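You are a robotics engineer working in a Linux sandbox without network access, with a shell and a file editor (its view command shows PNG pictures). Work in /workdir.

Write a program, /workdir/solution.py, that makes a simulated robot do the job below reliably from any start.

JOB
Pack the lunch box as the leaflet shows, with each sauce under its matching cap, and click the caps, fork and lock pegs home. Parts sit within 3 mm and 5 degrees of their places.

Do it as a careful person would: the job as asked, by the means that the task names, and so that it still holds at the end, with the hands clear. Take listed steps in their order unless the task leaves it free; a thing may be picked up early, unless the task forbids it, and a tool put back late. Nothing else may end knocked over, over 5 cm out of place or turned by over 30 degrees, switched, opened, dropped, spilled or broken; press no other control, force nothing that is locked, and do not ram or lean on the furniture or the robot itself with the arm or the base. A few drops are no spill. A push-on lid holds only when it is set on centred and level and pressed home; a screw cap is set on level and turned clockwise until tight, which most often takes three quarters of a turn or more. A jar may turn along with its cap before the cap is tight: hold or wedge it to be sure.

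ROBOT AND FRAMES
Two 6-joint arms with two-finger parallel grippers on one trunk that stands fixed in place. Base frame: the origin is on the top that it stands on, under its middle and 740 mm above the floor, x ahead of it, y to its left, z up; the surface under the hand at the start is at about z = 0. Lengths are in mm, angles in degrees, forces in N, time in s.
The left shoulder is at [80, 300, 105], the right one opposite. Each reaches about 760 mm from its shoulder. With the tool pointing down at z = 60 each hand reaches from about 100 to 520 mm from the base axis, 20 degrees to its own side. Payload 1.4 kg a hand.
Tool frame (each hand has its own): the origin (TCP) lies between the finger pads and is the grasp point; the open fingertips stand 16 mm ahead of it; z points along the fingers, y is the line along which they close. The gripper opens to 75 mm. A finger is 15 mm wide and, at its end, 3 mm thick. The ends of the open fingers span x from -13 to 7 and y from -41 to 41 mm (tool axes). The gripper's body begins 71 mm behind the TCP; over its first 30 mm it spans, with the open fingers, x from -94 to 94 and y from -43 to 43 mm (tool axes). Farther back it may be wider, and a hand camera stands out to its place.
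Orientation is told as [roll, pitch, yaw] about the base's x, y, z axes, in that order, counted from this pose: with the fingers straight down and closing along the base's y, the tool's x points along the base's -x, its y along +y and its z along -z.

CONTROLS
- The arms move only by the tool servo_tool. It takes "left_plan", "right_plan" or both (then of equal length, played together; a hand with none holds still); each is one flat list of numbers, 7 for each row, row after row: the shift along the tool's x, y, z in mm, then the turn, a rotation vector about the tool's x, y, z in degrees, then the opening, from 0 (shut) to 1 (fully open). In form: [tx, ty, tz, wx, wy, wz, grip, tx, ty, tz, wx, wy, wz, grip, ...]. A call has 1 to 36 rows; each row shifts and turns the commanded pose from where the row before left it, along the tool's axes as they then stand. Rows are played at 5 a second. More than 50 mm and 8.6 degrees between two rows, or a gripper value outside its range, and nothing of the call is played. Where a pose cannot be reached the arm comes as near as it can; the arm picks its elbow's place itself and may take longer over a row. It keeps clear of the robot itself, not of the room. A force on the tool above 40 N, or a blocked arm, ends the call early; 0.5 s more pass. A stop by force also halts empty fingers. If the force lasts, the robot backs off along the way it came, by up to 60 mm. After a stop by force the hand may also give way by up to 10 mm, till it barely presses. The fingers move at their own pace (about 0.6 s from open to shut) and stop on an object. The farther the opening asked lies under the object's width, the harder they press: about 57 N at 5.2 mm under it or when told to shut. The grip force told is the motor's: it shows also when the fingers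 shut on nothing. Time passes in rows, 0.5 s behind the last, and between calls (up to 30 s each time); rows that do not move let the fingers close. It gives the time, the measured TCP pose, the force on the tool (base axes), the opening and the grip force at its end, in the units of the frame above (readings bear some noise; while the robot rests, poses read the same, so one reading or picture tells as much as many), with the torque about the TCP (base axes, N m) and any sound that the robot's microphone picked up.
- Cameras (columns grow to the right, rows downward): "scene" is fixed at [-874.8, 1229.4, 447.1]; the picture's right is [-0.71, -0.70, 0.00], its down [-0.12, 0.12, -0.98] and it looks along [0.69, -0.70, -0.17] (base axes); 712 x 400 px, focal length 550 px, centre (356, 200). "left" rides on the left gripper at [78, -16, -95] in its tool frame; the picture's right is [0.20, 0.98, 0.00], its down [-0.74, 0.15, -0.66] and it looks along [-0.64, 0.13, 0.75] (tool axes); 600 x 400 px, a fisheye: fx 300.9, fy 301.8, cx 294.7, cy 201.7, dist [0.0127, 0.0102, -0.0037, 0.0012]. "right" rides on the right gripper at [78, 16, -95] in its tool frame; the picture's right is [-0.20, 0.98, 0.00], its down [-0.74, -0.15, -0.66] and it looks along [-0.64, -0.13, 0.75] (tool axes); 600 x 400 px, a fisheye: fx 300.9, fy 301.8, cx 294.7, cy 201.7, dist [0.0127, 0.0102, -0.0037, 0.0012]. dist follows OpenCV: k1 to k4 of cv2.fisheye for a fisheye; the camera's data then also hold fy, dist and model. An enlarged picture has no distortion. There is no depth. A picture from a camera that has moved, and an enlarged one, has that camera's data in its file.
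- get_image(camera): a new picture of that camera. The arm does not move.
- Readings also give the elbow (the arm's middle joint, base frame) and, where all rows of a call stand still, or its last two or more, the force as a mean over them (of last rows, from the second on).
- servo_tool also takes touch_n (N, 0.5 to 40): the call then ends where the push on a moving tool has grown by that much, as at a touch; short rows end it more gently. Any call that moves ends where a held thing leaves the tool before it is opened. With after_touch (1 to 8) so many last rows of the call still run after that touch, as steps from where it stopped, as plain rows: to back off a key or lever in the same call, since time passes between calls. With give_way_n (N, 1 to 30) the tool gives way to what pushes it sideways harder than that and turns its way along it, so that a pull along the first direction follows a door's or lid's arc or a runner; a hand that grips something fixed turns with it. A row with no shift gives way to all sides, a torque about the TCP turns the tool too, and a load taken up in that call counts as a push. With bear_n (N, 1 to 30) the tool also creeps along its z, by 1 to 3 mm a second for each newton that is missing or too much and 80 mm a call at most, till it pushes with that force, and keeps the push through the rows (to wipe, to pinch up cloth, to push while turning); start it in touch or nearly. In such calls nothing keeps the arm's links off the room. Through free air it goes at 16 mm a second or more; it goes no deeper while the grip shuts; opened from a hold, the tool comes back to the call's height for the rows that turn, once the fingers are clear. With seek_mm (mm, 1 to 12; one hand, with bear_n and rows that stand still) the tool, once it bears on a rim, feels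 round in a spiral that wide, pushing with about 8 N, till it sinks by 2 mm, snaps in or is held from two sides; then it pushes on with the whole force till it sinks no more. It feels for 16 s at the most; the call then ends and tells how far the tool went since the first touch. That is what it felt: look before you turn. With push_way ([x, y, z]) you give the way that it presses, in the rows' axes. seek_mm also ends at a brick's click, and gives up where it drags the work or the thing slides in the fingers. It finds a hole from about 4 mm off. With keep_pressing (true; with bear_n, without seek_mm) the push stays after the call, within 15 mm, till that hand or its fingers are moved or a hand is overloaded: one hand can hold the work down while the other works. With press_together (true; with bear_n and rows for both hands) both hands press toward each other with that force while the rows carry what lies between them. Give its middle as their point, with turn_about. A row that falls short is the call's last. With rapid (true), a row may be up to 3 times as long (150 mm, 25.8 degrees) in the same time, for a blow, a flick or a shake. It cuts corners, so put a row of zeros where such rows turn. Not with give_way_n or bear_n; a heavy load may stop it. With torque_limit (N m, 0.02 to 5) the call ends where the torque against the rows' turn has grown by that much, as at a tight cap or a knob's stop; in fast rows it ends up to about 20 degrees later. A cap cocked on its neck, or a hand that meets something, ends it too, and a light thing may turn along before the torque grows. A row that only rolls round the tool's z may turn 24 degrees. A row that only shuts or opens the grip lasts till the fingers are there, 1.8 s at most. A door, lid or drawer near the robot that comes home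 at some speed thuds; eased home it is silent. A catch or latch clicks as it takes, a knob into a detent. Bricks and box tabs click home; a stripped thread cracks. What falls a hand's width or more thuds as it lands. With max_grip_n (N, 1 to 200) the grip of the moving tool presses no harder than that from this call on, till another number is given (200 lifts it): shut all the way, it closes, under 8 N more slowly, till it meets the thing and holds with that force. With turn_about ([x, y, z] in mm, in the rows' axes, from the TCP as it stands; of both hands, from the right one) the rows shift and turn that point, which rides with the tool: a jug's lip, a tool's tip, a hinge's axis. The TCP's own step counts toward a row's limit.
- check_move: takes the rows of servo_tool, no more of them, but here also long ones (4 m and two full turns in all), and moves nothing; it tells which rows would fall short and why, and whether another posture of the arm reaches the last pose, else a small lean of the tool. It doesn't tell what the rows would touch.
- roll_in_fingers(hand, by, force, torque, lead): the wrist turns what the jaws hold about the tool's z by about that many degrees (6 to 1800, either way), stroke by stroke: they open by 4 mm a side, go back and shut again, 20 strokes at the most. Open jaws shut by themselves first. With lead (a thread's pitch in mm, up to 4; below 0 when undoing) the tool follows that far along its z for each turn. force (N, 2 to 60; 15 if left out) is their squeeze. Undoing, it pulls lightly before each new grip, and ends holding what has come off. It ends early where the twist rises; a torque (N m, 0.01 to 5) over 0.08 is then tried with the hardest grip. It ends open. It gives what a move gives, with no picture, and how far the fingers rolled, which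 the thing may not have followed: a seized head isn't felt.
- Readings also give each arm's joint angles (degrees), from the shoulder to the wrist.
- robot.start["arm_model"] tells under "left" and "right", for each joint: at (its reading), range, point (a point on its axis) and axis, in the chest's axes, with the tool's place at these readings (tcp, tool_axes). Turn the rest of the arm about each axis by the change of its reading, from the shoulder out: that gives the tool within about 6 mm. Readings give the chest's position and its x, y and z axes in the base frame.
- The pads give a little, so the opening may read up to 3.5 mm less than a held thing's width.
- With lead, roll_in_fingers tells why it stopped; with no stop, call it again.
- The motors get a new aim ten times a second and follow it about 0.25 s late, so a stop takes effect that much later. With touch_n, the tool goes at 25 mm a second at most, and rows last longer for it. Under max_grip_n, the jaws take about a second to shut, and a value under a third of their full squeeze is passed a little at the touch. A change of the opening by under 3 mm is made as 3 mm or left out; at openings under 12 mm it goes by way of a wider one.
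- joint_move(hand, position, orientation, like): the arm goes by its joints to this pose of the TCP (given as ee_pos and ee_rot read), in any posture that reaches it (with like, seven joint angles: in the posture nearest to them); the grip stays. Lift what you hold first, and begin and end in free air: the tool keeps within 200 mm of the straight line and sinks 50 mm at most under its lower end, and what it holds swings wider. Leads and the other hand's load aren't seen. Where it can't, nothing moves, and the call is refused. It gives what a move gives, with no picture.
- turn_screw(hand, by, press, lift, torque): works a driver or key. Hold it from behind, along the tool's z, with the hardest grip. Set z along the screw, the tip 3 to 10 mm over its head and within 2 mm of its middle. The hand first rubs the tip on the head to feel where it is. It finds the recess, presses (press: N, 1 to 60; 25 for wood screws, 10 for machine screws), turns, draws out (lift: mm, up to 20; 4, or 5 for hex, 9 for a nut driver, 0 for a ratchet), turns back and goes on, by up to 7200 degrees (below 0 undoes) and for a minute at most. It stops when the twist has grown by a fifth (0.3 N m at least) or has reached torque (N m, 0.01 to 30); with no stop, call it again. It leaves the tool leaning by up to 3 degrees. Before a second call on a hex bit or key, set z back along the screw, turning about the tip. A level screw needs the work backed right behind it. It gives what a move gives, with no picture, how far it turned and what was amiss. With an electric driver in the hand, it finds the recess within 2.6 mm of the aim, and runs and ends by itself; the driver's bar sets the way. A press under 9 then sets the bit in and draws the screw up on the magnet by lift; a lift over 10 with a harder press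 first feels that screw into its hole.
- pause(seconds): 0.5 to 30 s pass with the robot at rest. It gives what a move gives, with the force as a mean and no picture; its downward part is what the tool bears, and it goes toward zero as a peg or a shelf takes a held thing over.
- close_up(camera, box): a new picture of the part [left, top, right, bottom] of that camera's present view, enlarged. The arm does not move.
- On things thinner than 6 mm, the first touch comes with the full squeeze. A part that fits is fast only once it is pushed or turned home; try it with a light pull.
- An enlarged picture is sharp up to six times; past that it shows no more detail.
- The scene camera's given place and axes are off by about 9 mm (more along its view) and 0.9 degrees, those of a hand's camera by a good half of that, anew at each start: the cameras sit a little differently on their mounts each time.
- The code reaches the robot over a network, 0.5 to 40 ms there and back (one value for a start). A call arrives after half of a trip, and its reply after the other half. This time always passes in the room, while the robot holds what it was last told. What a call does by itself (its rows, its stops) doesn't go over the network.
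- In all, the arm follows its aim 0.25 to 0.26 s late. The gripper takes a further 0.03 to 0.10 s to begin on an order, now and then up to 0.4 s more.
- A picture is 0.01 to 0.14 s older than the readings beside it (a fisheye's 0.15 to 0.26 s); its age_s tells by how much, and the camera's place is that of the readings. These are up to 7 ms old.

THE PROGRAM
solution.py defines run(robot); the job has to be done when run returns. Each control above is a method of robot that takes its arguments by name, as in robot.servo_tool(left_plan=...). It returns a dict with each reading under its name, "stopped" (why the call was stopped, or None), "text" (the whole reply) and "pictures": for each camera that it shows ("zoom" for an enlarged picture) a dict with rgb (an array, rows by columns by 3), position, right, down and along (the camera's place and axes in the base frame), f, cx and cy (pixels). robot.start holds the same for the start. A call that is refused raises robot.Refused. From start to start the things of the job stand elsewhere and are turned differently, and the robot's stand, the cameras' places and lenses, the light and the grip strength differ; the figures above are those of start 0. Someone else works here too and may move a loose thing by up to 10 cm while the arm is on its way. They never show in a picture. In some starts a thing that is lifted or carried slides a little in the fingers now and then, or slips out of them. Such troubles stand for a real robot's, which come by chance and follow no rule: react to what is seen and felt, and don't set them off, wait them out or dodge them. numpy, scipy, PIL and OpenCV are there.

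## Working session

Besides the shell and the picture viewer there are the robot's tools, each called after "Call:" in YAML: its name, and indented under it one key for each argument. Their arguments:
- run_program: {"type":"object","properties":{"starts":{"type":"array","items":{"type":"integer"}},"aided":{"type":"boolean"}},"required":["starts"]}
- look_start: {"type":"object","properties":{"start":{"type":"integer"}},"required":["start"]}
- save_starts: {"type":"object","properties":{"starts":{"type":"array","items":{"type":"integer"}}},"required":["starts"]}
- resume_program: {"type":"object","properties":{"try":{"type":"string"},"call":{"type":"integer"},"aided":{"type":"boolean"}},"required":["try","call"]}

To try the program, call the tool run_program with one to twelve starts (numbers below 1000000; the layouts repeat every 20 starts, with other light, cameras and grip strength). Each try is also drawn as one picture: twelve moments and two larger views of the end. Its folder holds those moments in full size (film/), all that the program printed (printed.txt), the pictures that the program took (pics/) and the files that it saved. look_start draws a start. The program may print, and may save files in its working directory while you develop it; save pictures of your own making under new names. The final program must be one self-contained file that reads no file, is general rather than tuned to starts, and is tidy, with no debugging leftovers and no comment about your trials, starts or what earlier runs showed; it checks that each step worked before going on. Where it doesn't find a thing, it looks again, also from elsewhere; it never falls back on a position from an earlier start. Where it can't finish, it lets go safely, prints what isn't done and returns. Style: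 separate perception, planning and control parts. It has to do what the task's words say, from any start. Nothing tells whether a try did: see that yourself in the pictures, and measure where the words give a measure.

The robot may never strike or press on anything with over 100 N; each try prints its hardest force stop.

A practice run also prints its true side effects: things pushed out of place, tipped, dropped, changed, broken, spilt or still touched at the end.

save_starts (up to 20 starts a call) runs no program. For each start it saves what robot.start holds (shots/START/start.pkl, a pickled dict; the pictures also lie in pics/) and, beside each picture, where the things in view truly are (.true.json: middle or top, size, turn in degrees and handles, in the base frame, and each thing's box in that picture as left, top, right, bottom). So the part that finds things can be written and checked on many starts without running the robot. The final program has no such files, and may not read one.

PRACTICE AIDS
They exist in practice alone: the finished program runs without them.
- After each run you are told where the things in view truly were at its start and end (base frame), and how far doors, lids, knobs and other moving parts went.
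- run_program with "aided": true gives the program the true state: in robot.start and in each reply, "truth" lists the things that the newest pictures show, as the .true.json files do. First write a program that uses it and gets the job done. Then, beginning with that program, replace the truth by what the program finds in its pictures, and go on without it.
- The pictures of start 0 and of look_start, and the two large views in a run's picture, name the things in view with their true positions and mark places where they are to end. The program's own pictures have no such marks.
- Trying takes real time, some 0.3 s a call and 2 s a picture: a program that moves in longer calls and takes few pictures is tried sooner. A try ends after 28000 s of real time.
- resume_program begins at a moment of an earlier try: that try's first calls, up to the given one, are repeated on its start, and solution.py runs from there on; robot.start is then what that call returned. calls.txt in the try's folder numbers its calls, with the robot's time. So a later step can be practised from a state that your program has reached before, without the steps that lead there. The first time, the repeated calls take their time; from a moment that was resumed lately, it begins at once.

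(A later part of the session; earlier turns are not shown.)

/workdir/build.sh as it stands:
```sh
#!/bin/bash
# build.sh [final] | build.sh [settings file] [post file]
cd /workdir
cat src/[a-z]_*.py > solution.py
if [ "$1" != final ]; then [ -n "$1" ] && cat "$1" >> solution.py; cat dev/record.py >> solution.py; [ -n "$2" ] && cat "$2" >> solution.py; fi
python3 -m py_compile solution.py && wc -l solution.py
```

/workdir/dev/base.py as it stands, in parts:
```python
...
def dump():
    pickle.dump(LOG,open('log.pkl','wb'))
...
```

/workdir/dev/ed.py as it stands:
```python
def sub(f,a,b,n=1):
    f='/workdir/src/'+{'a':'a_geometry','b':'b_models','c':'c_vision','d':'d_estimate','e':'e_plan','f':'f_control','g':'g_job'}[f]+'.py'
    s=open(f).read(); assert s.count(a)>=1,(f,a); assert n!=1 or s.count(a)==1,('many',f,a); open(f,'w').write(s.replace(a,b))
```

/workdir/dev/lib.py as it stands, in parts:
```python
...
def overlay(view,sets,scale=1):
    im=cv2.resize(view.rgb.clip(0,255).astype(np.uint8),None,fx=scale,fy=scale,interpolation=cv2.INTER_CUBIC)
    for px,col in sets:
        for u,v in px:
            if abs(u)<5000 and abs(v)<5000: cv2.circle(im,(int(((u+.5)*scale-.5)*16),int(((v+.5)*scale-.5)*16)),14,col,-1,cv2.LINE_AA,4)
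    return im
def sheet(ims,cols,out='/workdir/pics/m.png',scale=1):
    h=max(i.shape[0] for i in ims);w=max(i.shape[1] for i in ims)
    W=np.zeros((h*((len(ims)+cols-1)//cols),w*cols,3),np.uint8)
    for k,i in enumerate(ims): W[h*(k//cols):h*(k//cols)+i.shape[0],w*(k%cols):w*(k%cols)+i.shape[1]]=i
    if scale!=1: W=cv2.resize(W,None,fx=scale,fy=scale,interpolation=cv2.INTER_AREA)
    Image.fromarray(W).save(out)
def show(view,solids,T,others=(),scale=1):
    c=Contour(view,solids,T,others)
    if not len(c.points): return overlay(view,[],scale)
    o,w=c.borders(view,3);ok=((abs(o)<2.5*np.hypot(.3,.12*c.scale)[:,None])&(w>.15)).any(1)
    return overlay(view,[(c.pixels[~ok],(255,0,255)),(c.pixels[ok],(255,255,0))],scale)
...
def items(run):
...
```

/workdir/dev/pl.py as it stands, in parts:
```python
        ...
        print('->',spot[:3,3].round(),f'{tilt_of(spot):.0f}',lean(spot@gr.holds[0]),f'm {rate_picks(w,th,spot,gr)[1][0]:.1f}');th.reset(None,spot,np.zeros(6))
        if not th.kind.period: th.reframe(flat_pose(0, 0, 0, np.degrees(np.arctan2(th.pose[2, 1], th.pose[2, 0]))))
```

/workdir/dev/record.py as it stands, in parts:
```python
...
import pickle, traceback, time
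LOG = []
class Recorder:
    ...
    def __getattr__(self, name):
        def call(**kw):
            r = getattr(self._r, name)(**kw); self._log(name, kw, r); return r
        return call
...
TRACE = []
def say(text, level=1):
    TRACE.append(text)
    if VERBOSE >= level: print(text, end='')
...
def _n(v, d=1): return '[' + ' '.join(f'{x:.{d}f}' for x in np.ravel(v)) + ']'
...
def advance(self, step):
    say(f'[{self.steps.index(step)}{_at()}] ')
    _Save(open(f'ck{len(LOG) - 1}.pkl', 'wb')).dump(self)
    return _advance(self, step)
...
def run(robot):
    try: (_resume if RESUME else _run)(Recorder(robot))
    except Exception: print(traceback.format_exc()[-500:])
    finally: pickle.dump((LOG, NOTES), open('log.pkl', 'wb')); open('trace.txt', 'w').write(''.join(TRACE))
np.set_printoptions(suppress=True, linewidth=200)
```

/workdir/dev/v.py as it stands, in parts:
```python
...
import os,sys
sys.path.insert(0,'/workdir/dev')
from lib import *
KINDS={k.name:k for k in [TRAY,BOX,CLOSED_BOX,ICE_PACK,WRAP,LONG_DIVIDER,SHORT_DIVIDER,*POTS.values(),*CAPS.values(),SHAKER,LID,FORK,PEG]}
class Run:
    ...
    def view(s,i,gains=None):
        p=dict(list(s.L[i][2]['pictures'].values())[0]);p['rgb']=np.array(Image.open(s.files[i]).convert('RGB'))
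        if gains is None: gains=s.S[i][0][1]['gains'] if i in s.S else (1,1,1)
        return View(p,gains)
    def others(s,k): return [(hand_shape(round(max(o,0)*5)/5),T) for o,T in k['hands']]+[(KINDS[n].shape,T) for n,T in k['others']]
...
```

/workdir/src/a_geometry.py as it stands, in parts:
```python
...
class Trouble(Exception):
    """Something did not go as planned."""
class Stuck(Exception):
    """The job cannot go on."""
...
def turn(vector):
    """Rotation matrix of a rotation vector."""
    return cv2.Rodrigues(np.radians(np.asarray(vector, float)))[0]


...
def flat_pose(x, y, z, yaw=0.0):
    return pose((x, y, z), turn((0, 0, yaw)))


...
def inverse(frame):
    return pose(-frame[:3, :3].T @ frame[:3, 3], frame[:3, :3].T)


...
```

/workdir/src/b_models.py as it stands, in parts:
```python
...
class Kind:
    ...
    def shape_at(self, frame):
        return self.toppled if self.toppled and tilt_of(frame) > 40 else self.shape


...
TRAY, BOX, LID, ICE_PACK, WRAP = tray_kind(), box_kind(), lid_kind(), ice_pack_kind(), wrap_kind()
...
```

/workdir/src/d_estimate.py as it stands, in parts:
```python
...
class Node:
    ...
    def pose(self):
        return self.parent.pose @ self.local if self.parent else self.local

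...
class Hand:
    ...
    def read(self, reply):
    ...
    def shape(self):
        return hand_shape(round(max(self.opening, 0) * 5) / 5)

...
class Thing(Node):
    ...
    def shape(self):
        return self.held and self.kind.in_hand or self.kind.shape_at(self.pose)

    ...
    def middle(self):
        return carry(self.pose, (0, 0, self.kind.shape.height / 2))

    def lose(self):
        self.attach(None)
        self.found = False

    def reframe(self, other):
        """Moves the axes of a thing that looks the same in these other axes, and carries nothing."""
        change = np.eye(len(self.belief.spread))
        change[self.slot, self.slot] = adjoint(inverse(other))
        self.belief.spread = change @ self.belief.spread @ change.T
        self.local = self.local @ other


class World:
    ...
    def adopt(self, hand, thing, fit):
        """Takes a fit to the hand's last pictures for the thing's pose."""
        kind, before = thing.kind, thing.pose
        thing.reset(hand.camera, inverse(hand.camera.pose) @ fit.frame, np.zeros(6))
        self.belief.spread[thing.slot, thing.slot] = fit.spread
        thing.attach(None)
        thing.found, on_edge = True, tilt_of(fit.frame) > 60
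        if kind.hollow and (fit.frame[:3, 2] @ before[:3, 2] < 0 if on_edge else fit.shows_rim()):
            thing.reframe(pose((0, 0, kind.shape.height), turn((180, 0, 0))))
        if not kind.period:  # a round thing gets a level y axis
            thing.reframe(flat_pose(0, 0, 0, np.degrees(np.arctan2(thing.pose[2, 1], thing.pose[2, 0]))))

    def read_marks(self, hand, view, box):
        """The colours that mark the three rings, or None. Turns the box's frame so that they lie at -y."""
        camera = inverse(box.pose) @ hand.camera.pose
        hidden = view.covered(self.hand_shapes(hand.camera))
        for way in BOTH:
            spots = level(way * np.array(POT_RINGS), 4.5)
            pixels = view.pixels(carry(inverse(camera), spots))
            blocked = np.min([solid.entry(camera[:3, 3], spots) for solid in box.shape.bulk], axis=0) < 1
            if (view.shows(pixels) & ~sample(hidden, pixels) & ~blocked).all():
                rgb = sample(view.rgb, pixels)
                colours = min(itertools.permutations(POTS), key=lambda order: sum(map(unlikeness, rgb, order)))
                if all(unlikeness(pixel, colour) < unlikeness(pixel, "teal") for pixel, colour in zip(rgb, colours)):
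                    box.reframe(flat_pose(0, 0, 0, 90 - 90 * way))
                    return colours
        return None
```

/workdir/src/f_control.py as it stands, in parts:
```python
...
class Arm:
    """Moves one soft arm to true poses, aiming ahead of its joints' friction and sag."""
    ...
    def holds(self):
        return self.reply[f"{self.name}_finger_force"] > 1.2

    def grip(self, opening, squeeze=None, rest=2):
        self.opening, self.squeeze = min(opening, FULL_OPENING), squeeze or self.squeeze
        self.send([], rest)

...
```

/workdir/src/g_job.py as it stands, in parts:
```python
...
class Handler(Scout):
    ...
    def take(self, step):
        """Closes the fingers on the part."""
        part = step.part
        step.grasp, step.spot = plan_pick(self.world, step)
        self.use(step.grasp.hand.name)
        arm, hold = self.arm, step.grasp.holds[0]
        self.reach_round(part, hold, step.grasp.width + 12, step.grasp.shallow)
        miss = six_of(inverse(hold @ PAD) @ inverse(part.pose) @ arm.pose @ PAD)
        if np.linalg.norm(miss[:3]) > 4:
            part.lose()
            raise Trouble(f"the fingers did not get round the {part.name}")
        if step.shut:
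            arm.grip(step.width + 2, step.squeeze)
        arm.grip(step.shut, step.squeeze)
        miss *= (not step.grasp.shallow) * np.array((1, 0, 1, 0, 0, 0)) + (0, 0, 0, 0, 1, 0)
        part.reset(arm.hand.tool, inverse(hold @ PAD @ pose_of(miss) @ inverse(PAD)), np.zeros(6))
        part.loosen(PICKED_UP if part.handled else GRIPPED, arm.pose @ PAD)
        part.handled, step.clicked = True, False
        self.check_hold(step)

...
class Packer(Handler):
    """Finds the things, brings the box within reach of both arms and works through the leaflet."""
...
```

```bash
cd /workdir; python3 dev/sc.py 026; cut -c1-150 runs/026_start4/trace.txt | grep -v "  see@"
```

```text
026_start4 ice(0,-1,0|0,0) wrap(2,0,0|0,0) long(1,0,0|0,0) short(0,-2,0|-1,0) ketchup(-1,0,0|0,0) mustard(-1,1,0|0,0) mayo(-1,-1,0|0,0) shaker(-1,-1,0|0,0) lid(0,0,0|-1,0) redC(-1,0,0|0,0) yellowC(-1,1,0|0,0) whiteC(-1,-1,0|0,0) fork(0,0,0|-1,0) peg+(1,-1,0|0,0) peg-(-1,0,0|0,2)
missing [] box [247.8 24.9] 108@40
[0@40] drag left -> [209.3 -20.4] 135
ice pack@67 left 0.94/262 yaw 91 lean -0 roll 0 w 29.4 F 26.6
  down@99 [-1.0 0.2 0.5 0.0 0.1 -0.1] F [0.3, 0.1, -0.3] 
  set@104 ice pack True 0.84/286 [0.6 0.9 0.6] 
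[1@104] TROUBLE@115 stopped in row 2 (left hand): the held thing left the tool; the commanded pose is now the measured one
[1@118] wrap@128 left 0.77/326 yaw -89 lean 0 roll -0 w 30.7 F 4.2
  down@147 [0.9 -0.0 1.3 -0.1 0.0 -0.0] F [0.4, -0.3, 2.8] 
  set@152 wrap True 0.88/373 [0.2 -0.2 0.5] 
[2@152] long divider@161 left 0.92/320 yaw 91 lean 12 roll 0 w 11.2 F 26.0
  down@185 [-0.9 0.3 0.8 0.1 0.4 0.1] F [0.6, -0.5, 2.2] 
  set@190 long divider True 0.93/350 [0.6 -0.1 0.5] 
[3@190] short divider@198 left 0.84/199 yaw -89 lean 18 roll -0 w 11.5 F 25.5
  down@217 [-0.2 -0.2 -0.0 0.2 0.6 -0.0] F [-1.5, -0.4, 0.0] 
  set@222 short divider True 0.71/69 [0.3 -0.5 1.4] 
[4@222] ketchup pot@232 left 0.92/111 yaw 60 lean 18 roll 0 w 34.7 F 15.2
  down@252 [0.5 0.2 0.4 0.0 0.0 0.1] F [0.0, -0.3, 2.5] 
  set@257 ketchup pot True 0.97/120 [0.7 -0.4 0.2] 
[5@257] mustard pot@267 left 0.79/93 yaw 32 lean 19 roll 0 w 34.7 F 15.6
  down@284 [0.6 -0.2 1.5 -0.0 -0.0 0.0] F [0.1, 0.9, 5.3] 
  set@289 mustard pot True 0.91/106 [1.0 0.3 1.5] 
[6@289] mayo pot@300 left 0.73/111 yaw 75 lean 17 roll 0 w 35.0 F 15.1
  down@329 [0.7 0.2 1.3 0.1 -0.1 -0.1] F [-0.1, 0.8, 2.7] 
  set@334 mayo pot True 0.84/105 [1.7 -0.9 0.1] 
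[7@334] red cap@344 right 0.97/121 yaw -45 lean 1 roll -0 w 40.0 F 10.2
  down@357 [-0.7 -0.4 0.1 0.1 0.3 0.1] F [0.3, -0.8, 1.9] 
  set@362 red cap True 1.00/77 [1.7 -1.5 2.1] 
  press@371 8 z 67.4 F [0.2, -0.2, 8.0] 
  press@372 14 z 65.6 F [0.2, 0.6, 14.8] snap
  set@375 red cap True 0.90/81 [0.9 -2.4 1.3] CLICK
[8@375] yellow cap@385 right 0.95/110 yaw -120 lean 1 roll 0 w 40.3 F 16.3
  down@397 [0.5 0.4 0.2 -0.1 0.3 0.1] F [-0.9, -0.5, 2.8] 
  set@402 yellow cap True 0.86/104 [0.3 0.4 0.7] 
  press@412 8 z 66.6 F [-0.5, -0.2, 8.1] 
  press@413 14 z 65.5 F [-0.3, -0.7, 14.1] snap
  set@416 yellow cap True 0.89/98 [0.3 -1.2 2.9] CLICK
[9@416] white cap@426 right 1.00/119 yaw -30 lean 0 roll 0 w 40.3 F 15.1
  down@443 [-1.1 -0.4 2.0 -0.1 0.5 -0.1] F [1.2, 0.0, 4.0] 
  set@448 white cap True 0.93/118 [1.3 0.4 0.2] 
  press@456 8 z 67.1 F [-0.3, -0.1, 6.9] 
  press@457 14 z 65.3 F [-0.8, 0.3, 13.7] snap
  set@460 white cap True 0.98/121 [1.1 -0.3 1.6] CLICK
[10@460] shaker@473 left 0.86/127 yaw 30 lean 18 roll 0 w 20.1 F 12.3
  down@497 [-0.9 -0.0 -0.4 -0.1 0.1 0.1] F [0.0, -0.7, 2.4] 
  set@502 shaker True 0.96/56 [0.4 0.4 0.3] 
  set@503 wrap True 0.91/195 [0.4 0.0 0.2] 
  set@504 long divider True 0.88/236 [0.3 0.7 0.2] 
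  set@505 short divider True 0.84/96 [0.6 1.2 0.5] 
  set@506 red cap True 0.94/61 [0.2 -0.8 1.2] CLICK
  set@507 yellow cap True 0.96/77 [0.6 -0.0 1.2] CLICK
  set@508 white cap True 1.00/80 [1.3 0.9 2.0] CLICK
  set@509 shaker True 0.90/60 [0.4 0.5 0.3] 
[11@509] lid@520 right 0.92/661 yaw 102 lean -0 roll 0 w 14.6 F 54.8
  down@536 [-0.1 -0.1 -0.2 0.0 -0.1 -0.1] F [-0.4, 0.4, 1.4] 
  set@541 lid True 1.00/473 [0.2 0.3 0.1] 
[12@541] fork@550 right 0.94/254 yaw 103 lean -0 roll 1 w 11.2 F 26.1
  down@570 [-0.1 -0.0 0.3 -0.1 -0.0 -0.0] F [2.1, 0.8, 3.5] 
  set@575 fork True 0.95/269 [0.4 0.7 1.2] 
  press@587 8 z 102.0 F [0.5, -0.3, 8.6] 
  press@588 14 z 101.1 F [-1.2, 0.2, 14.3] 
  press@589 20 z 99.2 F [-0.7, -0.9, 19.4] snap
  set@592 fork True 0.85/274 [0.5 -0.3 0.6] CLICK
[13@592] lock peg@603 left 1.00/58 yaw -90 lean 12 roll 0 w 16.4 F 54.5
  down@617 [-0.8 0.4 6.2 0.4 0.5 0.0] F [0.1, -1.5, 4.5] 
  press@618 8 z 93.6 F [-0.5, -1.5, 6.4] 
  press@619 14 z 91.0 F [-0.4, -0.8, 12.5] 
  press@620 20 z 86.3 F [0.4, -1.1, 17.2] snap
  set@625 lock peg True 1.00/57 [0.3 0.3 0.1] CLICK
[14@625] lock peg@635 left 0.93/59 yaw 75 lean -4 roll 0 w 16.4 F 55.1
  down@652 [-0.2 -0.3 5.6 -0.2 0.0 0.0] F [-1.5, -1.0, 7.4] 
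  press@653 8 z 95.4 F [-1.4, 1.0, 8.1] 
  press@654 14 z 90.0 F [0.8, -0.4, 14.0] snap
  set@659 lock peg True 0.96/60 [0.2 0.3 0.5] CLICK
  set@660 fork True 0.76/244 [0.3 -0.3 0.1] CLICK
  set@664 lock peg True 1.00/57 [0.4 0.3 0.4] CLICK
  set@667 lock peg True 1.00/57 [0.1 0.5 0.6] CLICK
```

```bash
cd /workdir; cat > dev/x_slip.py <<'E'

# ---- experiment: open the fingers at a random moment of the first carry of some steps ----
_dice = np.random.default_rng(SEED); _left = {}
_send2 = Arm.send
def send2(self, aims, rest):
    k = _left.get('step')
    if self.load and k in WHICH and len(aims):
        n = _left.setdefault(k, int(_dice.integers(*SPAN)))
        if 0 <= n < len(aims):
            _left[k] = -1
            if n: _send2(self, aims[:n], 0)
            self.opening = self.hand.opening + 9
            things = self.load
            try: _send2(self, aims[n:n + 1], 1)
            except Trouble: pass
            for t in things: t.lose()
            raise Trouble(f'DROP {things[0].name} at {_n(self.pose[:3, 3], 0)}')
        if n >= 0: _left[k] = n - len(aims)
    return _send2(self, aims, rest)
Arm.send = send2
_carry = Packer.carry_out
def carry2(self, step):
    k = _left['step'] = self.steps.index(step)
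    if k > LAST: raise Stuck('end of test')
    t0 = time.time(); _carry(self, step); say(f'OK {step.part.name} {time.time() - t0:.0f}s\n', 0)
Packer.carry_out = carry2
E
ls runs/026_start4/*.pkl | tr '\n' ' ' | sed 's/runs.026_start4.//g'
cat > dev/r.py <<'E'
VERBOSE=0
RESUME='/workdir/runs/026_start4/ck40.pkl'
SEED=1;WHICH=range(15);SPAN=(4,36);LAST=6
E
./build.sh dev/r.py dev/x_slip.py
```

```text
ck104.pkl ck118.pkl ck152.pkl ck190.pkl ck222.pkl ck257.pkl ck289.pkl ck334.pkl ck375.pkl ck40.pkl ck416.pkl ck460.pkl ck509.pkl ck541.pkl ck592.pkl ck625.pkl log.pkl 2339 solution.py
```

Call:
resume_program:
  try: "runs/026_start4"
  call: 40
  aided: true

```text
start 4: the program ran to its end; ended at 324 s after 111 calls; force stops 0; side effects: none; picture: runs/027_start4/film.png
truly, at the start (base frame, mm): lunch box middle [254.0, 19.0, 33.0], turned 108.0 degrees; ice pack middle [427.0, 372.0, 12.0], turned -89.0 degrees; rolled lettuce wrap middle [357.0, 371.0, 20.0], turned -89.0 degrees; long divider middle [297.0, 358.0, 30.0], turned -89.0 degrees; short divider middle [298.0, 223.0, 30.0], turned -89.0 degrees; ketchup pot middle [242.0, 353.0, 26.0], turned -89.0 degrees; mustard pot middle [243.0, 283.0, 26.0], turned -89.0 degrees; mayo pot middle [241.0, 423.0, 26.0], turned -89.0 degrees; mini shaker middle [241.0, 213.0, 29.0], turned -89.0 degrees; lunch box lid middle [345.0, -245.0, 20.0], turned -78.0 degrees; red pot cap middle [316.0, -400.0, 10.0], turned -78.0 degrees; yellow pot cap middle [449.0, -371.0, 10.0], turned -78.0 degrees; white pot cap middle [383.0, -385.0, 10.0], turned -78.0 degrees; lunch fork middle [222.0, -263.0, 17.0], turned -78.0 degrees; lock peg middle [428.0, 225.0, 19.0], turned -89.0 degrees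; lock peg middle [363.0, 224.0, 19.0], turned -89.0 degrees
truly, at the end (base frame, mm): lunch box middle [216.0, -28.0, 33.0], turned 134.0 degrees; ice pack middle [186.0, -56.0, 12.0], turned 134.0 degrees; rolled lettuce wrap middle [337.0, 197.0, 29.0], turned -83.0 degrees; long divider middle [297.0, 358.0, 30.0], turned -89.0 degrees; short divider middle [296.0, 223.0, 30.0], turned -89.0 degrees; ketchup pot middle [242.0, 353.0, 26.0], turned -89.0 degrees; mustard pot middle [243.0, 283.0, 26.0], turned -89.0 degrees; mayo pot middle [241.0, 423.0, 26.0], turned -89.0 degrees; mini shaker middle [241.0, 213.0, 29.0], turned -89.0 degrees; lunch box lid middle [345.0, -245.0, 20.0], turned -78.0 degrees; red pot cap middle [316.0, -400.0, 10.0], turned -78.0 degrees; yellow pot cap middle [449.0, -371.0, 10.0], turned -78.0 degrees; white pot cap middle [383.0, -385.0, 10.0], turned -78.0 degrees; lunch fork middle [222.0, -263.0, 17.0], turned -78.0 degrees; lock peg middle [428.0, 227.0, 19.0], turned -90.0 degrees; lock peg middle [364.0, 226.0, 19.0], turned -91.0 degrees
@34 Trying again: DROP ice pack at [422 225 102]
found ice pack@44 [426 255 35] 13 true [433 248 38] 13
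OK ice pack 144s
@101 Trying again: DROP wrap at [356 191 109]
found wrap@110 [330 203 26] 72 true [337 197 29] 89
STUCK the wrap lies where the fingers cannot take it
```

```bash
cd /workdir; cat runs/027_start4/trace.txt | grep -v "  see@" | cut -c1-150; cat > dev/fits.py <<'E'
"""fits.py run idx...: pictures with the last fit (or none) drawn"""
from v import *
R=Run(sys.argv[1]);ims=[]
for i in map(int,sys.argv[2:]):
    k=[k for j,a,k in R.N if j==i and a[0]=='shot'][-1];n,f=[(a[1],kk['frame']) for j,a,kk in R.N if j>=i and a[0]=='fit'][0]
    v=R.view(i,k['gains'])
    im=show(v,KINDS[n].shape_at(f),inverse(k['camera'])@f,R.others(k)) if f is not None else overlay(v,[])
    cv2.putText(im,str(i),(5,22),0,.7,(255,0,255),2);ims.append(im)
sheet(ims,2)
E
cd dev; python3 fits.py 027 106 108 110 44
```

```text
[0@0] drag left -> [211.2 -22.3] 135
ice pack@31 left 0.97/271 yaw 91 lean -0 roll 0 w 29.4 F 27.4
TROUBLE@34 DROP ice pack at [422 225 102]
[0@37]   locate@40 1 m 390 n 1 [426 253 35] 13
  locate@44 3 m 1094 n 3 [426 255 35] 13
found ice pack@44 [426 255 35] 13 true [433 248 38] 13
ice pack@60 left 0.96/280 yaw 55 lean -11 roll -7 w 29.8 F 20.7
  down@82 [0.7 -0.0 -0.5 0.2 0.0 0.0] F [-0.3, 0.2, 0.8] 
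  set@87 ice pack True 0.69/236 [1.2 0.2 0.4] 
OK ice pack 144s
[1@87] wrap@98 left 0.76/324 yaw -89 lean -0 roll 0 w 31.6 F 2.4
TROUBLE@101 DROP wrap at [356 191 109]
[1@104]   locate@106 1 m 251 n 1 [330 203 28] 11
  locate@110 3 m 1038 n 3 [330 203 26] 72
found wrap@110 [330 203 26] 72 true [337 197 29] 89
```

View /workdir/pics/m.png

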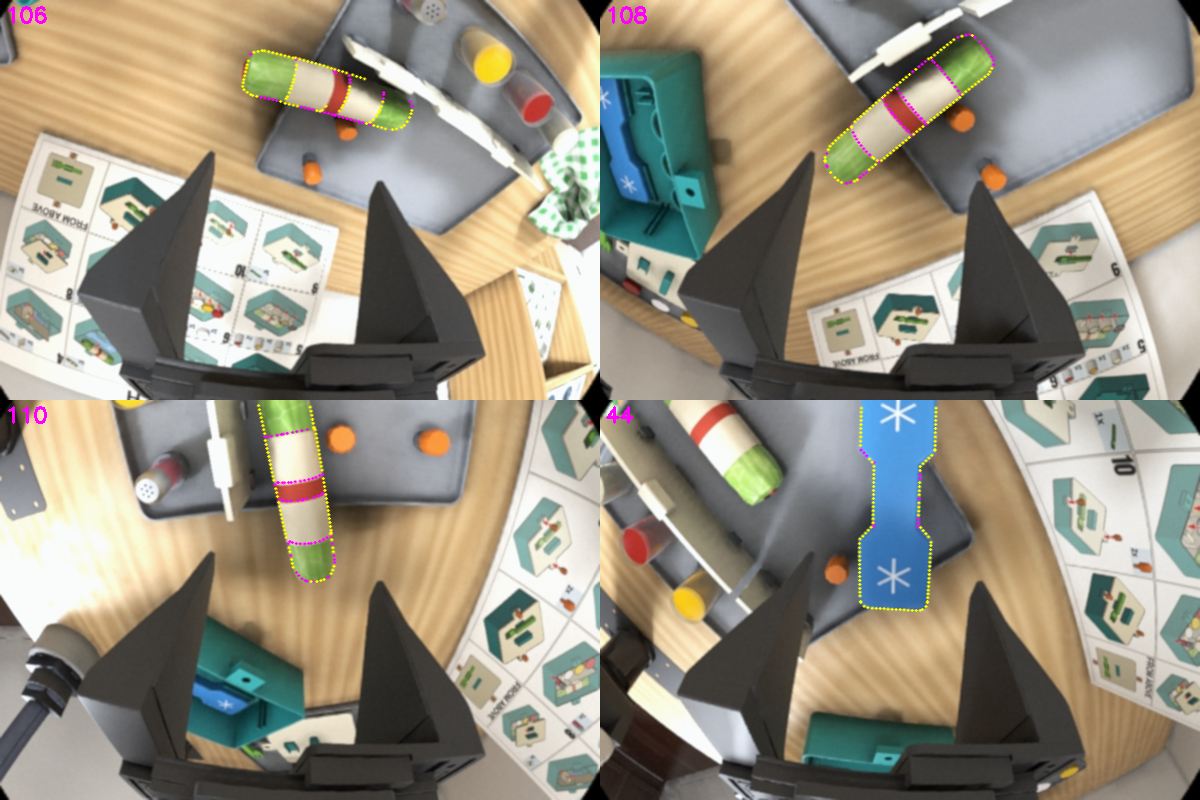

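```bash
cd /workdir; python3 - <<'E'
import sys; sys.path.insert(0,'/workdir/dev')
from ed import sub
sub('d','''    def reframe(self, other):
        """Moves the axes of a thing that looks the same in these other axes, and carries nothing."""
        change = np.eye(len(self.belief.spread))
''','''    def reframe(self, vector):
        """Turns the axes of a thing about its middle. It looks the same that way, and carries nothing."""
        half, change = self.kind.shape.height / 2, np.eye(len(self.belief.spread))
        other = pose((0, 0, half), turn(vector)) @ pose((0, 0, -half))
''')
sub('d','box.reframe(flat_pose(0, 0, 0, 90 - 90 * way))','box.reframe((0, 0, 90 - 90 * way))')
sub('d','thing.reframe(pose((0, 0, kind.shape.height), turn((180, 0, 0))))','thing.reframe((180, 0, 0))')
sub('d','''            thing.reframe(flat_pose(0, 0, 0, np.degrees(np.arctan2(thing.pose[2, 1], thing.pose[2, 0]))))
''','''            thing.reframe((0, 0, np.degrees(np.arctan2(thing.pose[2, 1], thing.pose[2, 0]))))
        if kind is WRAP:  # it is nearly round, and rolls back onto its flat side once it is turned a little
            roll = np.degrees(np.arctan2(thing.pose[2, 1], thing.pose[2, 2]))
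            thing.reframe((np.clip(roll, -20, 20) - roll, 0, 0))
''')
sub('g','''        if step.shut:
            arm.grip(step.width + 2, step.squeeze)
        arm.grip(step.shut, step.squeeze)
''','''        for opening in (step.width + 2, step.shut, step.shut - 3.5) if step.shut else (0,):
            if opening >= step.shut or not arm.holds():
                arm.grip(opening, step.squeeze)
''')
s=open('dev/record.py').read()
s=s.replace("r = getattr(self._r, name)(**kw); self._log","t0 = time.time(); r = getattr(self._r, name)(**kw); WALL[name] = WALL.get(name, 0) + time.time() - t0; self._log").replace("LOG = []","LOG = []; WALL = {}; T0 = time.time()")
s=s.replace("    finally: pickle.dump(","    finally: TRACE.append(f'wall {time.time() - T0:.0f} cpu {time.process_time():.0f} { {k: round(v) for k, v in WALL.items()} }\\n'); pickle.dump(")
open('dev/record.py','w').write(s)
E
sed -i 's/th.reframe(flat_pose(0, 0, 0, np.degrees(np.arctan2(th.pose\[2, 1\], th.pose\[2, 0\]))))/th.reframe((0, 0, np.degrees(np.arctan2(th.pose[2, 1], th.pose[2, 0]))))/' dev/pl.py
head -3 runs/027_start4/calls.txt; tail -2 runs/027_start4/calls.txt
cat > dev/r.py <<'E'
VERBOSE=0
RESUME='/workdir/runs/027_start4/ck104.pkl'
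SEED=1;WHICH=range(2,15);SPAN=(4,36);LAST=6
E
./build.sh dev/r.py dev/x_slip.py
```

```text
1 4.5 s servo_tool
2 5.7 s servo_tool
3 5.7 s get_image
150 311.7 s get_image
151 324.4 s servo_tool
2343 solution.py
```

```bash
cd /workdir; sed -i "s/_Save(open(f'ck{len(LOG) - 1}.pkl'/_Save(open(f'ck{len(LOG) - 1 + globals().get(\"BASE\", 0)}.pkl'/" dev/record.py
cat > dev/res.sh <<'E'
#!/bin/bash
# res.sh RUN CALL "settings" [post]
cd /workdir; d=$(ls -d runs/$1*); ls $d/ck$2.pkl || exit
printf "VERBOSE=0\nRESUME='/workdir/$d/ck$2.pkl';BASE=$2\n$3\n" > dev/r.py; ./build.sh dev/r.py $4; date
E
chmod +x dev/res.sh; cp runs/027_start4/ck104.pkl runs/027_start4/ck144.pkl; dev/res.sh 027 144 "SEED=1;WHICH=range(2,15);SPAN=(4,36);LAST=6" dev/x_slip.py
```

```text
runs/027_start4/ck144.pkl
2343 solution.py
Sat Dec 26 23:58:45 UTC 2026
```

Call:
resume_program:
  try: "runs/027_start4"
  call: 144
  aided: true

```text
start 4: the program ran to its end; ended at 2837 s after 948 calls; force stops 0; side effects: none; picture: runs/028_start4/film.png
truly, at the start (base frame, mm): lunch box middle [254.0, 19.0, 33.0], turned 108.0 degrees; ice pack middle [427.0, 372.0, 12.0], turned -89.0 degrees; rolled lettuce wrap middle [357.0, 371.0, 20.0], turned -89.0 degrees; long divider middle [297.0, 358.0, 30.0], turned -89.0 degrees; short divider middle [298.0, 223.0, 30.0], turned -89.0 degrees; ketchup pot middle [242.0, 353.0, 26.0], turned -89.0 degrees; mustard pot middle [243.0, 283.0, 26.0], turned -89.0 degrees; mayo pot middle [241.0, 423.0, 26.0], turned -89.0 degrees; mini shaker middle [241.0, 213.0, 29.0], turned -89.0 degrees; lunch box lid middle [345.0, -245.0, 20.0], turned -78.0 degrees; red pot cap middle [316.0, -400.0, 10.0], turned -78.0 degrees;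 yellow pot cap middle [449.0, -371.0, 10.0], turned -78.0 degrees; white pot cap middle [383.0, -385.0, 10.0], turned -78.0 degrees; lunch fork middle [222.0, -263.0, 17.0], turned -78.0 degrees; lock peg middle [428.0, 225.0, 19.0], turned -89.0 degrees; lock peg middle [363.0, 224.0, 19.0], turned -89.0 degrees
truly, at the end (base frame, mm): lunch box middle [214.0, -27.0, 33.0], turned 148.0 degrees; ice pack middle [191.0, -62.0, 12.0], turned 148.0 degrees; rolled lettuce wrap middle [190.0, -63.0, 36.0], turned -32.0 degrees; long divider middle [211.0, -32.0, 30.0], turned 148.0 degrees; short divider middle [329.0, 109.0, 5.0], turned -149.0 degrees; ketchup pot middle [245.0, 356.0, 27.0], turned -86.0 degrees; mustard pot middle [249.0, 287.0, 26.0], turned -87.0 degrees; mayo pot middle [240.0, 426.0, 27.0], turned -86.0 degrees; mini shaker middle [252.0, 217.0, 29.0], turned -87.0 degrees; lunch box lid middle [345.0, -245.0, 20.0], turned -78.0 degrees; red pot cap middle [316.0, -400.0, 10.0], turned -78.0 degrees; yellow pot cap middle [449.0, -371.0, 10.0], turned -78.0 degrees; white pot cap middle [383.0, -385.0, 10.0], turned -78.0 degrees; lunch fork middle [222.0, -263.0, 17.0], turned -78.0 degrees; lock peg middle [438.0, 241.0, 19.0], turned -86.0 degrees; lock peg middle [375.0, 234.0, 19.0], turned -109.0 degrees
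r@397 [363 112 4] 97 true [369 107 5] 84
@407 Trying again: the long divider is not in the fingers
found long divider@416 [358 114 3] 97 true [363 108 5] 84
@427 Trying again: the long divider is not in the fingers
found long divider@436 [357 114 4] 96 true [363 108 5] 84
@444 Trying again: the long divider is not in the fingers
found long divider@453 [361 113 3] 96 true [366 107 5] 84
@470 Trying again: the long divider is not in the fingers
found long divider@481 [347 118 4] 83 true [354 113 5] 84
@559 Trying again: the long divider does not go in
@570 Trying again: the long divider does not go in
@589 Trying again: the long divider does not go in
OK long divider 1223s
@632 Trying again: DROP short divider at [280 156 136]
found short divider@641 [303 152 9] 92 true [309 147 9] 91
@653 Trying again: the short divider is not in the fingers
found short divider@664 [303 152 9] 90 true [309 146 9] 91
found short divider@690 [319 118 3] 97 true [325 112 5] 84
@702 Trying again: the short divider is not in the fingers
found short divider@711 [321 118 4] 97 true [326 113 5] 84
@723 Trying again: the short divider is not in the fingers
found short divider@732 [318 116 4] 97 true [323 111 5] 84
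@746 Trying again: the short divider is not in the fingers
found short divider@755 [318 116 4] 96 true [323 111 5] 84
@763 Trying again: the short divider is not in the fingers
found short divider@772 [317 115 4] 96 true [323 110 5] 84
@782 Trying again: the short divider is not in the fingers
found short divider@791 [316 116 3] 97 true [323 110 5] 84
@800 Trying again: the short divider is not in the fingers
found short divider@809 [317 115 4] 96 true [323 110 5] 84
@818 Trying again: the short divider is not in the fingers
found short divider@827 [316 115 4] 96 true [322 109 5] 84
@835 Trying again: the short divider is not in the fingers
found short divider@844 [316 115 3] 97 true [322 109 5] 84
@856 Trying again: the short divider is not in the fingers
found short divider@865 [317 115 4] 97 true [322 109 5] 84
@876 Trying again: the short divider is not in the fingers
found short divider@885 [316 114 4] 96 true [322 109 5] 84
@899 Trying again: the short divider is not in the fingers
found short divider@908 [316 114 4] 96 true [322 109 5] 84
@924 Trying again: the short divider is not in the fingers
found short divider@933 [320 114 4] 96 true [326 109 5] 84
@943 Trying again: the short divider is not in the fingers
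STUCK the short divider could not be put in its place
```

```bash
cd /workdir; cat $(ls -d runs/* | tail -1)/trace.txt | grep -v "  see@" | cut -c1-150
```

```text
[1@0]   locate@2 1 m 296 n 1 [331 203 27] 19
  locate@6 3 m 1013 n 3 [331 203 26] 71
found wrap@6 [331 203 26] 21 true [337 197 29] 89
TROUBLE@20 the fingers did not get round the wrap
[1@23]   locate@25 1 m -37 n 1 [343 210 26] 6
  locate@29 3 m 290 n 3 [342 209 27] 46
found wrap@29 [342 209 27] 21 true [349 205 29] 90
TROUBLE@40 stopped in row 2 (left hand): the held thing left the tool; the commanded pose is now the measured one
[1@43] TROUBLE@52 stopped in row 2 (left hand): the held thing left the tool; the commanded pose is now the measured one
[1@55] TROUBLE@68 stopped in row 2 (left hand): the held thing left the tool; the commanded pose is now the measured one
[1@71] TROUBLE@81 stopped in row 2 (left hand): the held thing left the tool; the commanded pose is now the measured one
[1@84] TROUBLE@86 the wrap is not where it was
[1@89]   locate@92 1 m 100 n 1 [342 211 29] 4
  locate@96 3 m 490 n 3 [344 212 26] 61
found wrap@96 [344 212 26] 21 true [350 206 29] 89
wrap@105 left 0.52/186 yaw -73 lean 23 roll -23 w 30.4 F 12.7
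TROUBLE@106 stopped in row 1 (left hand): the held thing left the tool; the commanded pose is now the measured one
[1@109]   locate@111 1 m 82 n 1 [344 211 26] 15
  locate@115 3 m 543 n 3 [345 212 26] 63
found wrap@115 [345 212 26] 21 true [350 206 29] 90
TROUBLE@124 stopped in row 2 (left hand): the held thing left the tool; the commanded pose is now the measured one
[1@127] TROUBLE@140 stopped in row 2 (left hand): the held thing left the tool; the commanded pose is now the measured one
[1@143] TROUBLE@154 stopped in row 2 (left hand): the held thing left the tool; the commanded pose is now the measured one
[1@157] TROUBLE@168 the fingers did not get round the wrap
[1@171]   locate@174 1 m 236 n 1 [327 216 26] 33
  locate@178 3 m 787 n 3 [326 216 26] 35
found wrap@178 [326 216 26] 21 true [333 211 28] 135
TROUBLE@192 stopped in row 2 (left hand): the held thing left the tool; the commanded pose is now the measured one
[1@195] wrap@210 left 0.69/296 yaw -93 lean 6 roll -21 w 32.9 F 3.4
  down@229 [-0.7 -0.2 0.6 0.0 -0.0 -0.1] F [0.6, -1.0, 2.0] 
  set@234 wrap True 0.89/370 [3.3 0.9 1.6] 
[1@234] TROUBLE@245 stopped in row 2 (left hand): the held thing left the tool; the commanded pose is now the measured one
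[1@248] wrap@259 left 0.83/351 yaw -45 lean 7 roll -2 w 31.3 F 3.4
  down@272 [0.7 -0.2 0.9 0.1 -0.1 0.0] F [0.3, -0.2, 1.7] 
  set@277 wrap True 0.92/356 [0.1 -0.2 0.5] 
OK wrap 586s
[2@277] long divider@288 left 0.94/389 yaw 93 lean 12 roll 0 w 11.5 F 25.6
TROUBLE@291 DROP long divider at [326 294 136]
[2@294]   locate@296 1 m 255 n 1 [342 302 15] 76
  locate@300 3 m 792 n 3 [345 305 11] 76
found long divider@300 [345 305 11] 76 true [353 300 12] 77
long divider@310 left 0.82/343 yaw -11 lean 14 roll -0 w 29.1 F 26.2 -> [346 87 6] tilt 90 yaw 75 lean -0 roll -0
[2@320]   locate@322 1 m 333 n 1 [352 110 4] 86
  locate@326 3 m 1036 n 3 [353 110 3] 96
found long divider@326 [353 110 3] 96 true [358 104 5] 84
TROUBLE@341 the long divider is not in the fingers
[2@344]   locate@348 1 m 342 n 1 [361 113 6] 94
  locate@352 3 m 1081 n 3 [363 113 3] 96
found long divider@352 [363 113 3] 96 true [369 107 5] 84
TROUBLE@366 the fingers did not get round the long divider
[2@369]   locate@373 1 m 300 n 1 [359 114 8] 95
  locate@377 3 m 1027 n 3 [362 112 4] 96
found long divider@377 [362 112 4] 96 true [369 107 5] 84
TROUBLE@388 the long divider is not in the fingers
[2@391]   locate@393 1 m 299 n 1 [362 113 7] 94
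  locate@397 3 m 1032 n 3 [363 112 4] 97
found long divider@397 [363 112 4] 97 true [369 107 5] 84
TROUBLE@407 the long divider is not in the fingers
[2@410]   locate@412 1 m 257 n 1 [356 114 4] 85
  locate@416 3 m 1027 n 3 [358 114 3] 97
found long divider@416 [358 114 3] 97 true [363 108 5] 84
TROUBLE@427 the long divider is not in the fingers
[2@430]   locate@432 1 m 303 n 1 [355 115 7] 95
  locate@436 3 m 1027 n 3 [357 114 4] 96
found long divider@436 [357 114 4] 96 true [363 108 5] 84
TROUBLE@444 the long divider is not in the fingers
[2@447]   locate@449 1 m 285 n 1 [360 113 4] 87
  locate@453 3 m 1033 n 3 [361 113 3] 96
found long divider@453 [361 113 3] 96 true [366 107 5] 84
TROUBLE@470 the long divider is not in the fingers
[2@473]   locate@477 1 m 260 n 1 [344 119 7] 94
  locate@481 3 m 991 n 3 [347 118 4] 83
found long divider@481 [347 118 4] 83 true [354 113 5] 84
long divider@492 left 0.88/372 yaw -104 lean 45 roll 0 w 28.8 F 27.2
  down@509 [-0.8 0.4 31.4 0.0 -0.3 -0.1] F [-0.4, 1.3, 0.8] 
  set@514 long divider True 1.00/271 [5.8 -5.9 5.4] 
[2@514] drag left -> [208.1 -21.1] 149
long divider@545 left 0.90/241 yaw -31 lean 13 roll -1 w 11.5 F 25.5
  down@558 [-1.4 0.5 55.3 0.5 0.4 -0.2] F [1.9, -0.2, 3.5] 
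TROUBLE@559 the long divider does not go in
  down@569 [-0.0 0.2 61.6 0.2 0.2 -0.0] F [0.9, -1.7, 2.7] 
TROUBLE@570 the long divider does not go in
  down@588 [-3.1 2.2 56.0 0.4 0.6 -0.0] F [0.5, -1.9, 3.3] 
TROUBLE@589 the long divider does not go in
  down@611 [-0.3 0.4 -0.0 -0.1 0.1 -0.1] F [-0.2, 0.2, 0.6] 
  set@616 long divider True 0.94/329 [0.7 0.5 0.4] 
OK long divider 1223s
[3@616] short divider@629 left 0.76/174 yaw -87 lean 13 roll 1 w 11.2 F 26.2
TROUBLE@632 DROP short divider at [280 156 136]
[3@635]   locate@637 1 m 224 n 1 [302 153 12] 90
  locate@641 3 m 527 n 3 [303 152 9] 92
found short divider@641 [303 152 9] 92 true [309 147 9] 91
TROUBLE@653 the short divider is not in the fingers
[3@656]   locate@660 1 m 202 n 1 [303 151 8] 91
  locate@664 3 m 616 n 3 [303 152 9] 90
found short divider@664 [303 152 9] 90 true [309 146 9] 91
short divider@673 left 0.97/247 yaw -13 lean -0 roll 11 w 29.1 F 25.5 -> [310 143 6] tilt 90 yaw -60 lean -0 roll -0
[3@684]   locate@686 1 m 211 n 1 [318 119 7] 98
  locate@690 3 m 739 n 3 [319 118 3] 97
found short divider@690 [319 118 3] 97 true [325 112 5] 84
TROUBLE@702 the short divider is not in the fingers
[3@705]   locate@707 1 m 224 n 1 [319 119 7] 98
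  locate@711 3 m 728 n 3 [321 118 4] 97
found short divider@711 [321 118 4] 97 true [326 113 5] 84
TROUBLE@723 the short divider is not in the fingers
[3@726]   locate@728 1 m 233 n 1 [316 118 7] 98
  locate@732 3 m 730 n 3 [318 116 4] 97
found short divider@732 [318 116 4] 97 true [323 111 5] 84
TROUBLE@746 the short divider is not in the fingers
[3@749]   locate@751 1 m 211 n 1 [316 117 7] 98
  locate@755 3 m 719 n 3 [318 116 4] 96
found short divider@755 [318 116 4] 96 true [323 111 5] 84
TROUBLE@763 the short divider is not in the fingers
[3@766]   locate@768 1 m 216 n 1 [316 116 6] 99
  locate@772 3 m 730 n 3 [317 115 4] 96
found short divider@772 [317 115 4] 96 true [323 110 5] 84
TROUBLE@782 the short divider is not in the fingers
[3@785]   locate@787 1 m 221 n 1 [315 117 7] 98
  locate@791 3 m 728 n 3 [316 116 3] 97
found short divider@791 [316 116 3] 97 true [323 110 5] 84
TROUBLE@800 the short divider is not in the fingers
[3@803]   locate@805 1 m 209 n 1 [316 116 6] 98
  locate@809 3 m 715 n 3 [317 115 4] 96
found short divider@809 [317 115 4] 96 true [323 110 5] 84
TROUBLE@818 the short divider is not in the fingers
[3@821]   locate@823 1 m 222 n 1 [315 116 8] 98
  locate@827 3 m 733 n 3 [316 115 4] 96
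found short divider@827 [316 115 4] 96 true [322 109 5] 84
TROUBLE@835 the short divider is not in the fingers
[3@838]   locate@840 1 m 211 n 1 [315 116 7] 98
  locate@844 3 m 703 n 3 [316 115 3] 97
found short divider@844 [316 115 3] 97 true [322 109 5] 84
TROUBLE@856 the short divider is not in the fingers
[3@859]   locate@861 1 m 215 n 1 [315 116 6] 98
  locate@865 3 m 741 n 3 [317 115 4] 97
found short divider@865 [317 115 4] 97 true [322 109 5] 84
TROUBLE@876 the short divider is not in the fingers
[3@879]   locate@881 1 m 214 n 1 [314 116 7] 98
  locate@885 3 m 732 n 3 [316 114 4] 96
found short divider@885 [316 114 4] 96 true [322 109 5] 84
TROUBLE@899 the short divider is not in the fingers
[3@902]   locate@904 1 m 230 n 1 [315 115 7] 98
  locate@908 3 m 741 n 3 [316 114 4] 96
found short divider@908 [316 114 4] 96 true [322 109 5] 84
TROUBLE@924 the short divider is not in the fingers
[3@927]   locate@929 1 m 203 n 1 [319 115 6] 82
  locate@933 3 m 694 n 3 [320 114 4] 96
found short divider@933 [320 114 4] 96 true [326 109 5] 84
TROUBLE@943 the short divider is not in the fingers
wall 3237 cpu 887 {'servo_tool': 1906, 'get_image': 280}
```

```bash
cd /workdir && ls && wc -l src/* && cat build.sh && ls dev runs
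```

```text
__pycache__
build.sh
dev
pics
runs
shots
solution.py
src
src_v1
src_v2
start0
   206 src/a_geometry.py
   250 src/b_models.py
   359 src/c_vision.py
   336 src/d_estimate.py
   440 src/e_plan.py
   161 src/f_control.py
   445 src/g_job.py
  2197 total
#!/bin/bash
# build.sh [final] | build.sh [settings file] [post file]
cd /workdir
cat src/[a-z]_*.py > solution.py
if [ "$1" != final ]; then [ -n "$1" ] && cat "$1" >> solution.py; cat dev/record.py >> solution.py; [ -n "$2" ] && cat "$2" >> solution.py; fi
python3 -m py_compile solution.py && wc -l solution.py
dev:
base.py
col.py
core.py
d1.py
d2.py
d3.py
d4.py
e.py
ed.py
et.py
f1.py
fd.pkl
fits.py
g1.py
g2.py
g3.py
g4.py
g5.py
g6.py
g7.py
g7b.py
geo.py
h.py
hs.py
k1.py
k10.py
k2.pkl
k2.py
k3.py
k4.py
k5.py
k6.py
k7.py
k8.py
k9.py
kin0.py
lens.py
lib.py
loc.py
loc2.py
loc3.py
mont.py
p1.py
pl.py
r.py
record.py
res.sh
s1.py
s2.py
s3.py
s4.py
sc.py
shots.py
sl.py
t1.py
t2.py
tr.py
tt.py
v.py
x1.py
x_drop.py
x_hand.py
x_probe.py
x_slip.py
x_stiff.py
z.py
z0.py

runs:
002_start1
003_start4
004_start4
005_start4
006_start4
007_start4
008_start15
009_start4
011_start13
011_start16
011_start4
012_start0
013_start0
014_start0
015_start0
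016_start0
017_start0
018_start0
019_start0
020_start1
021_start1
022_start1
023_start2
023_start3
023_start4
023_start5
024_start2
025_start2
026_start4
027_start4
028_start4
```

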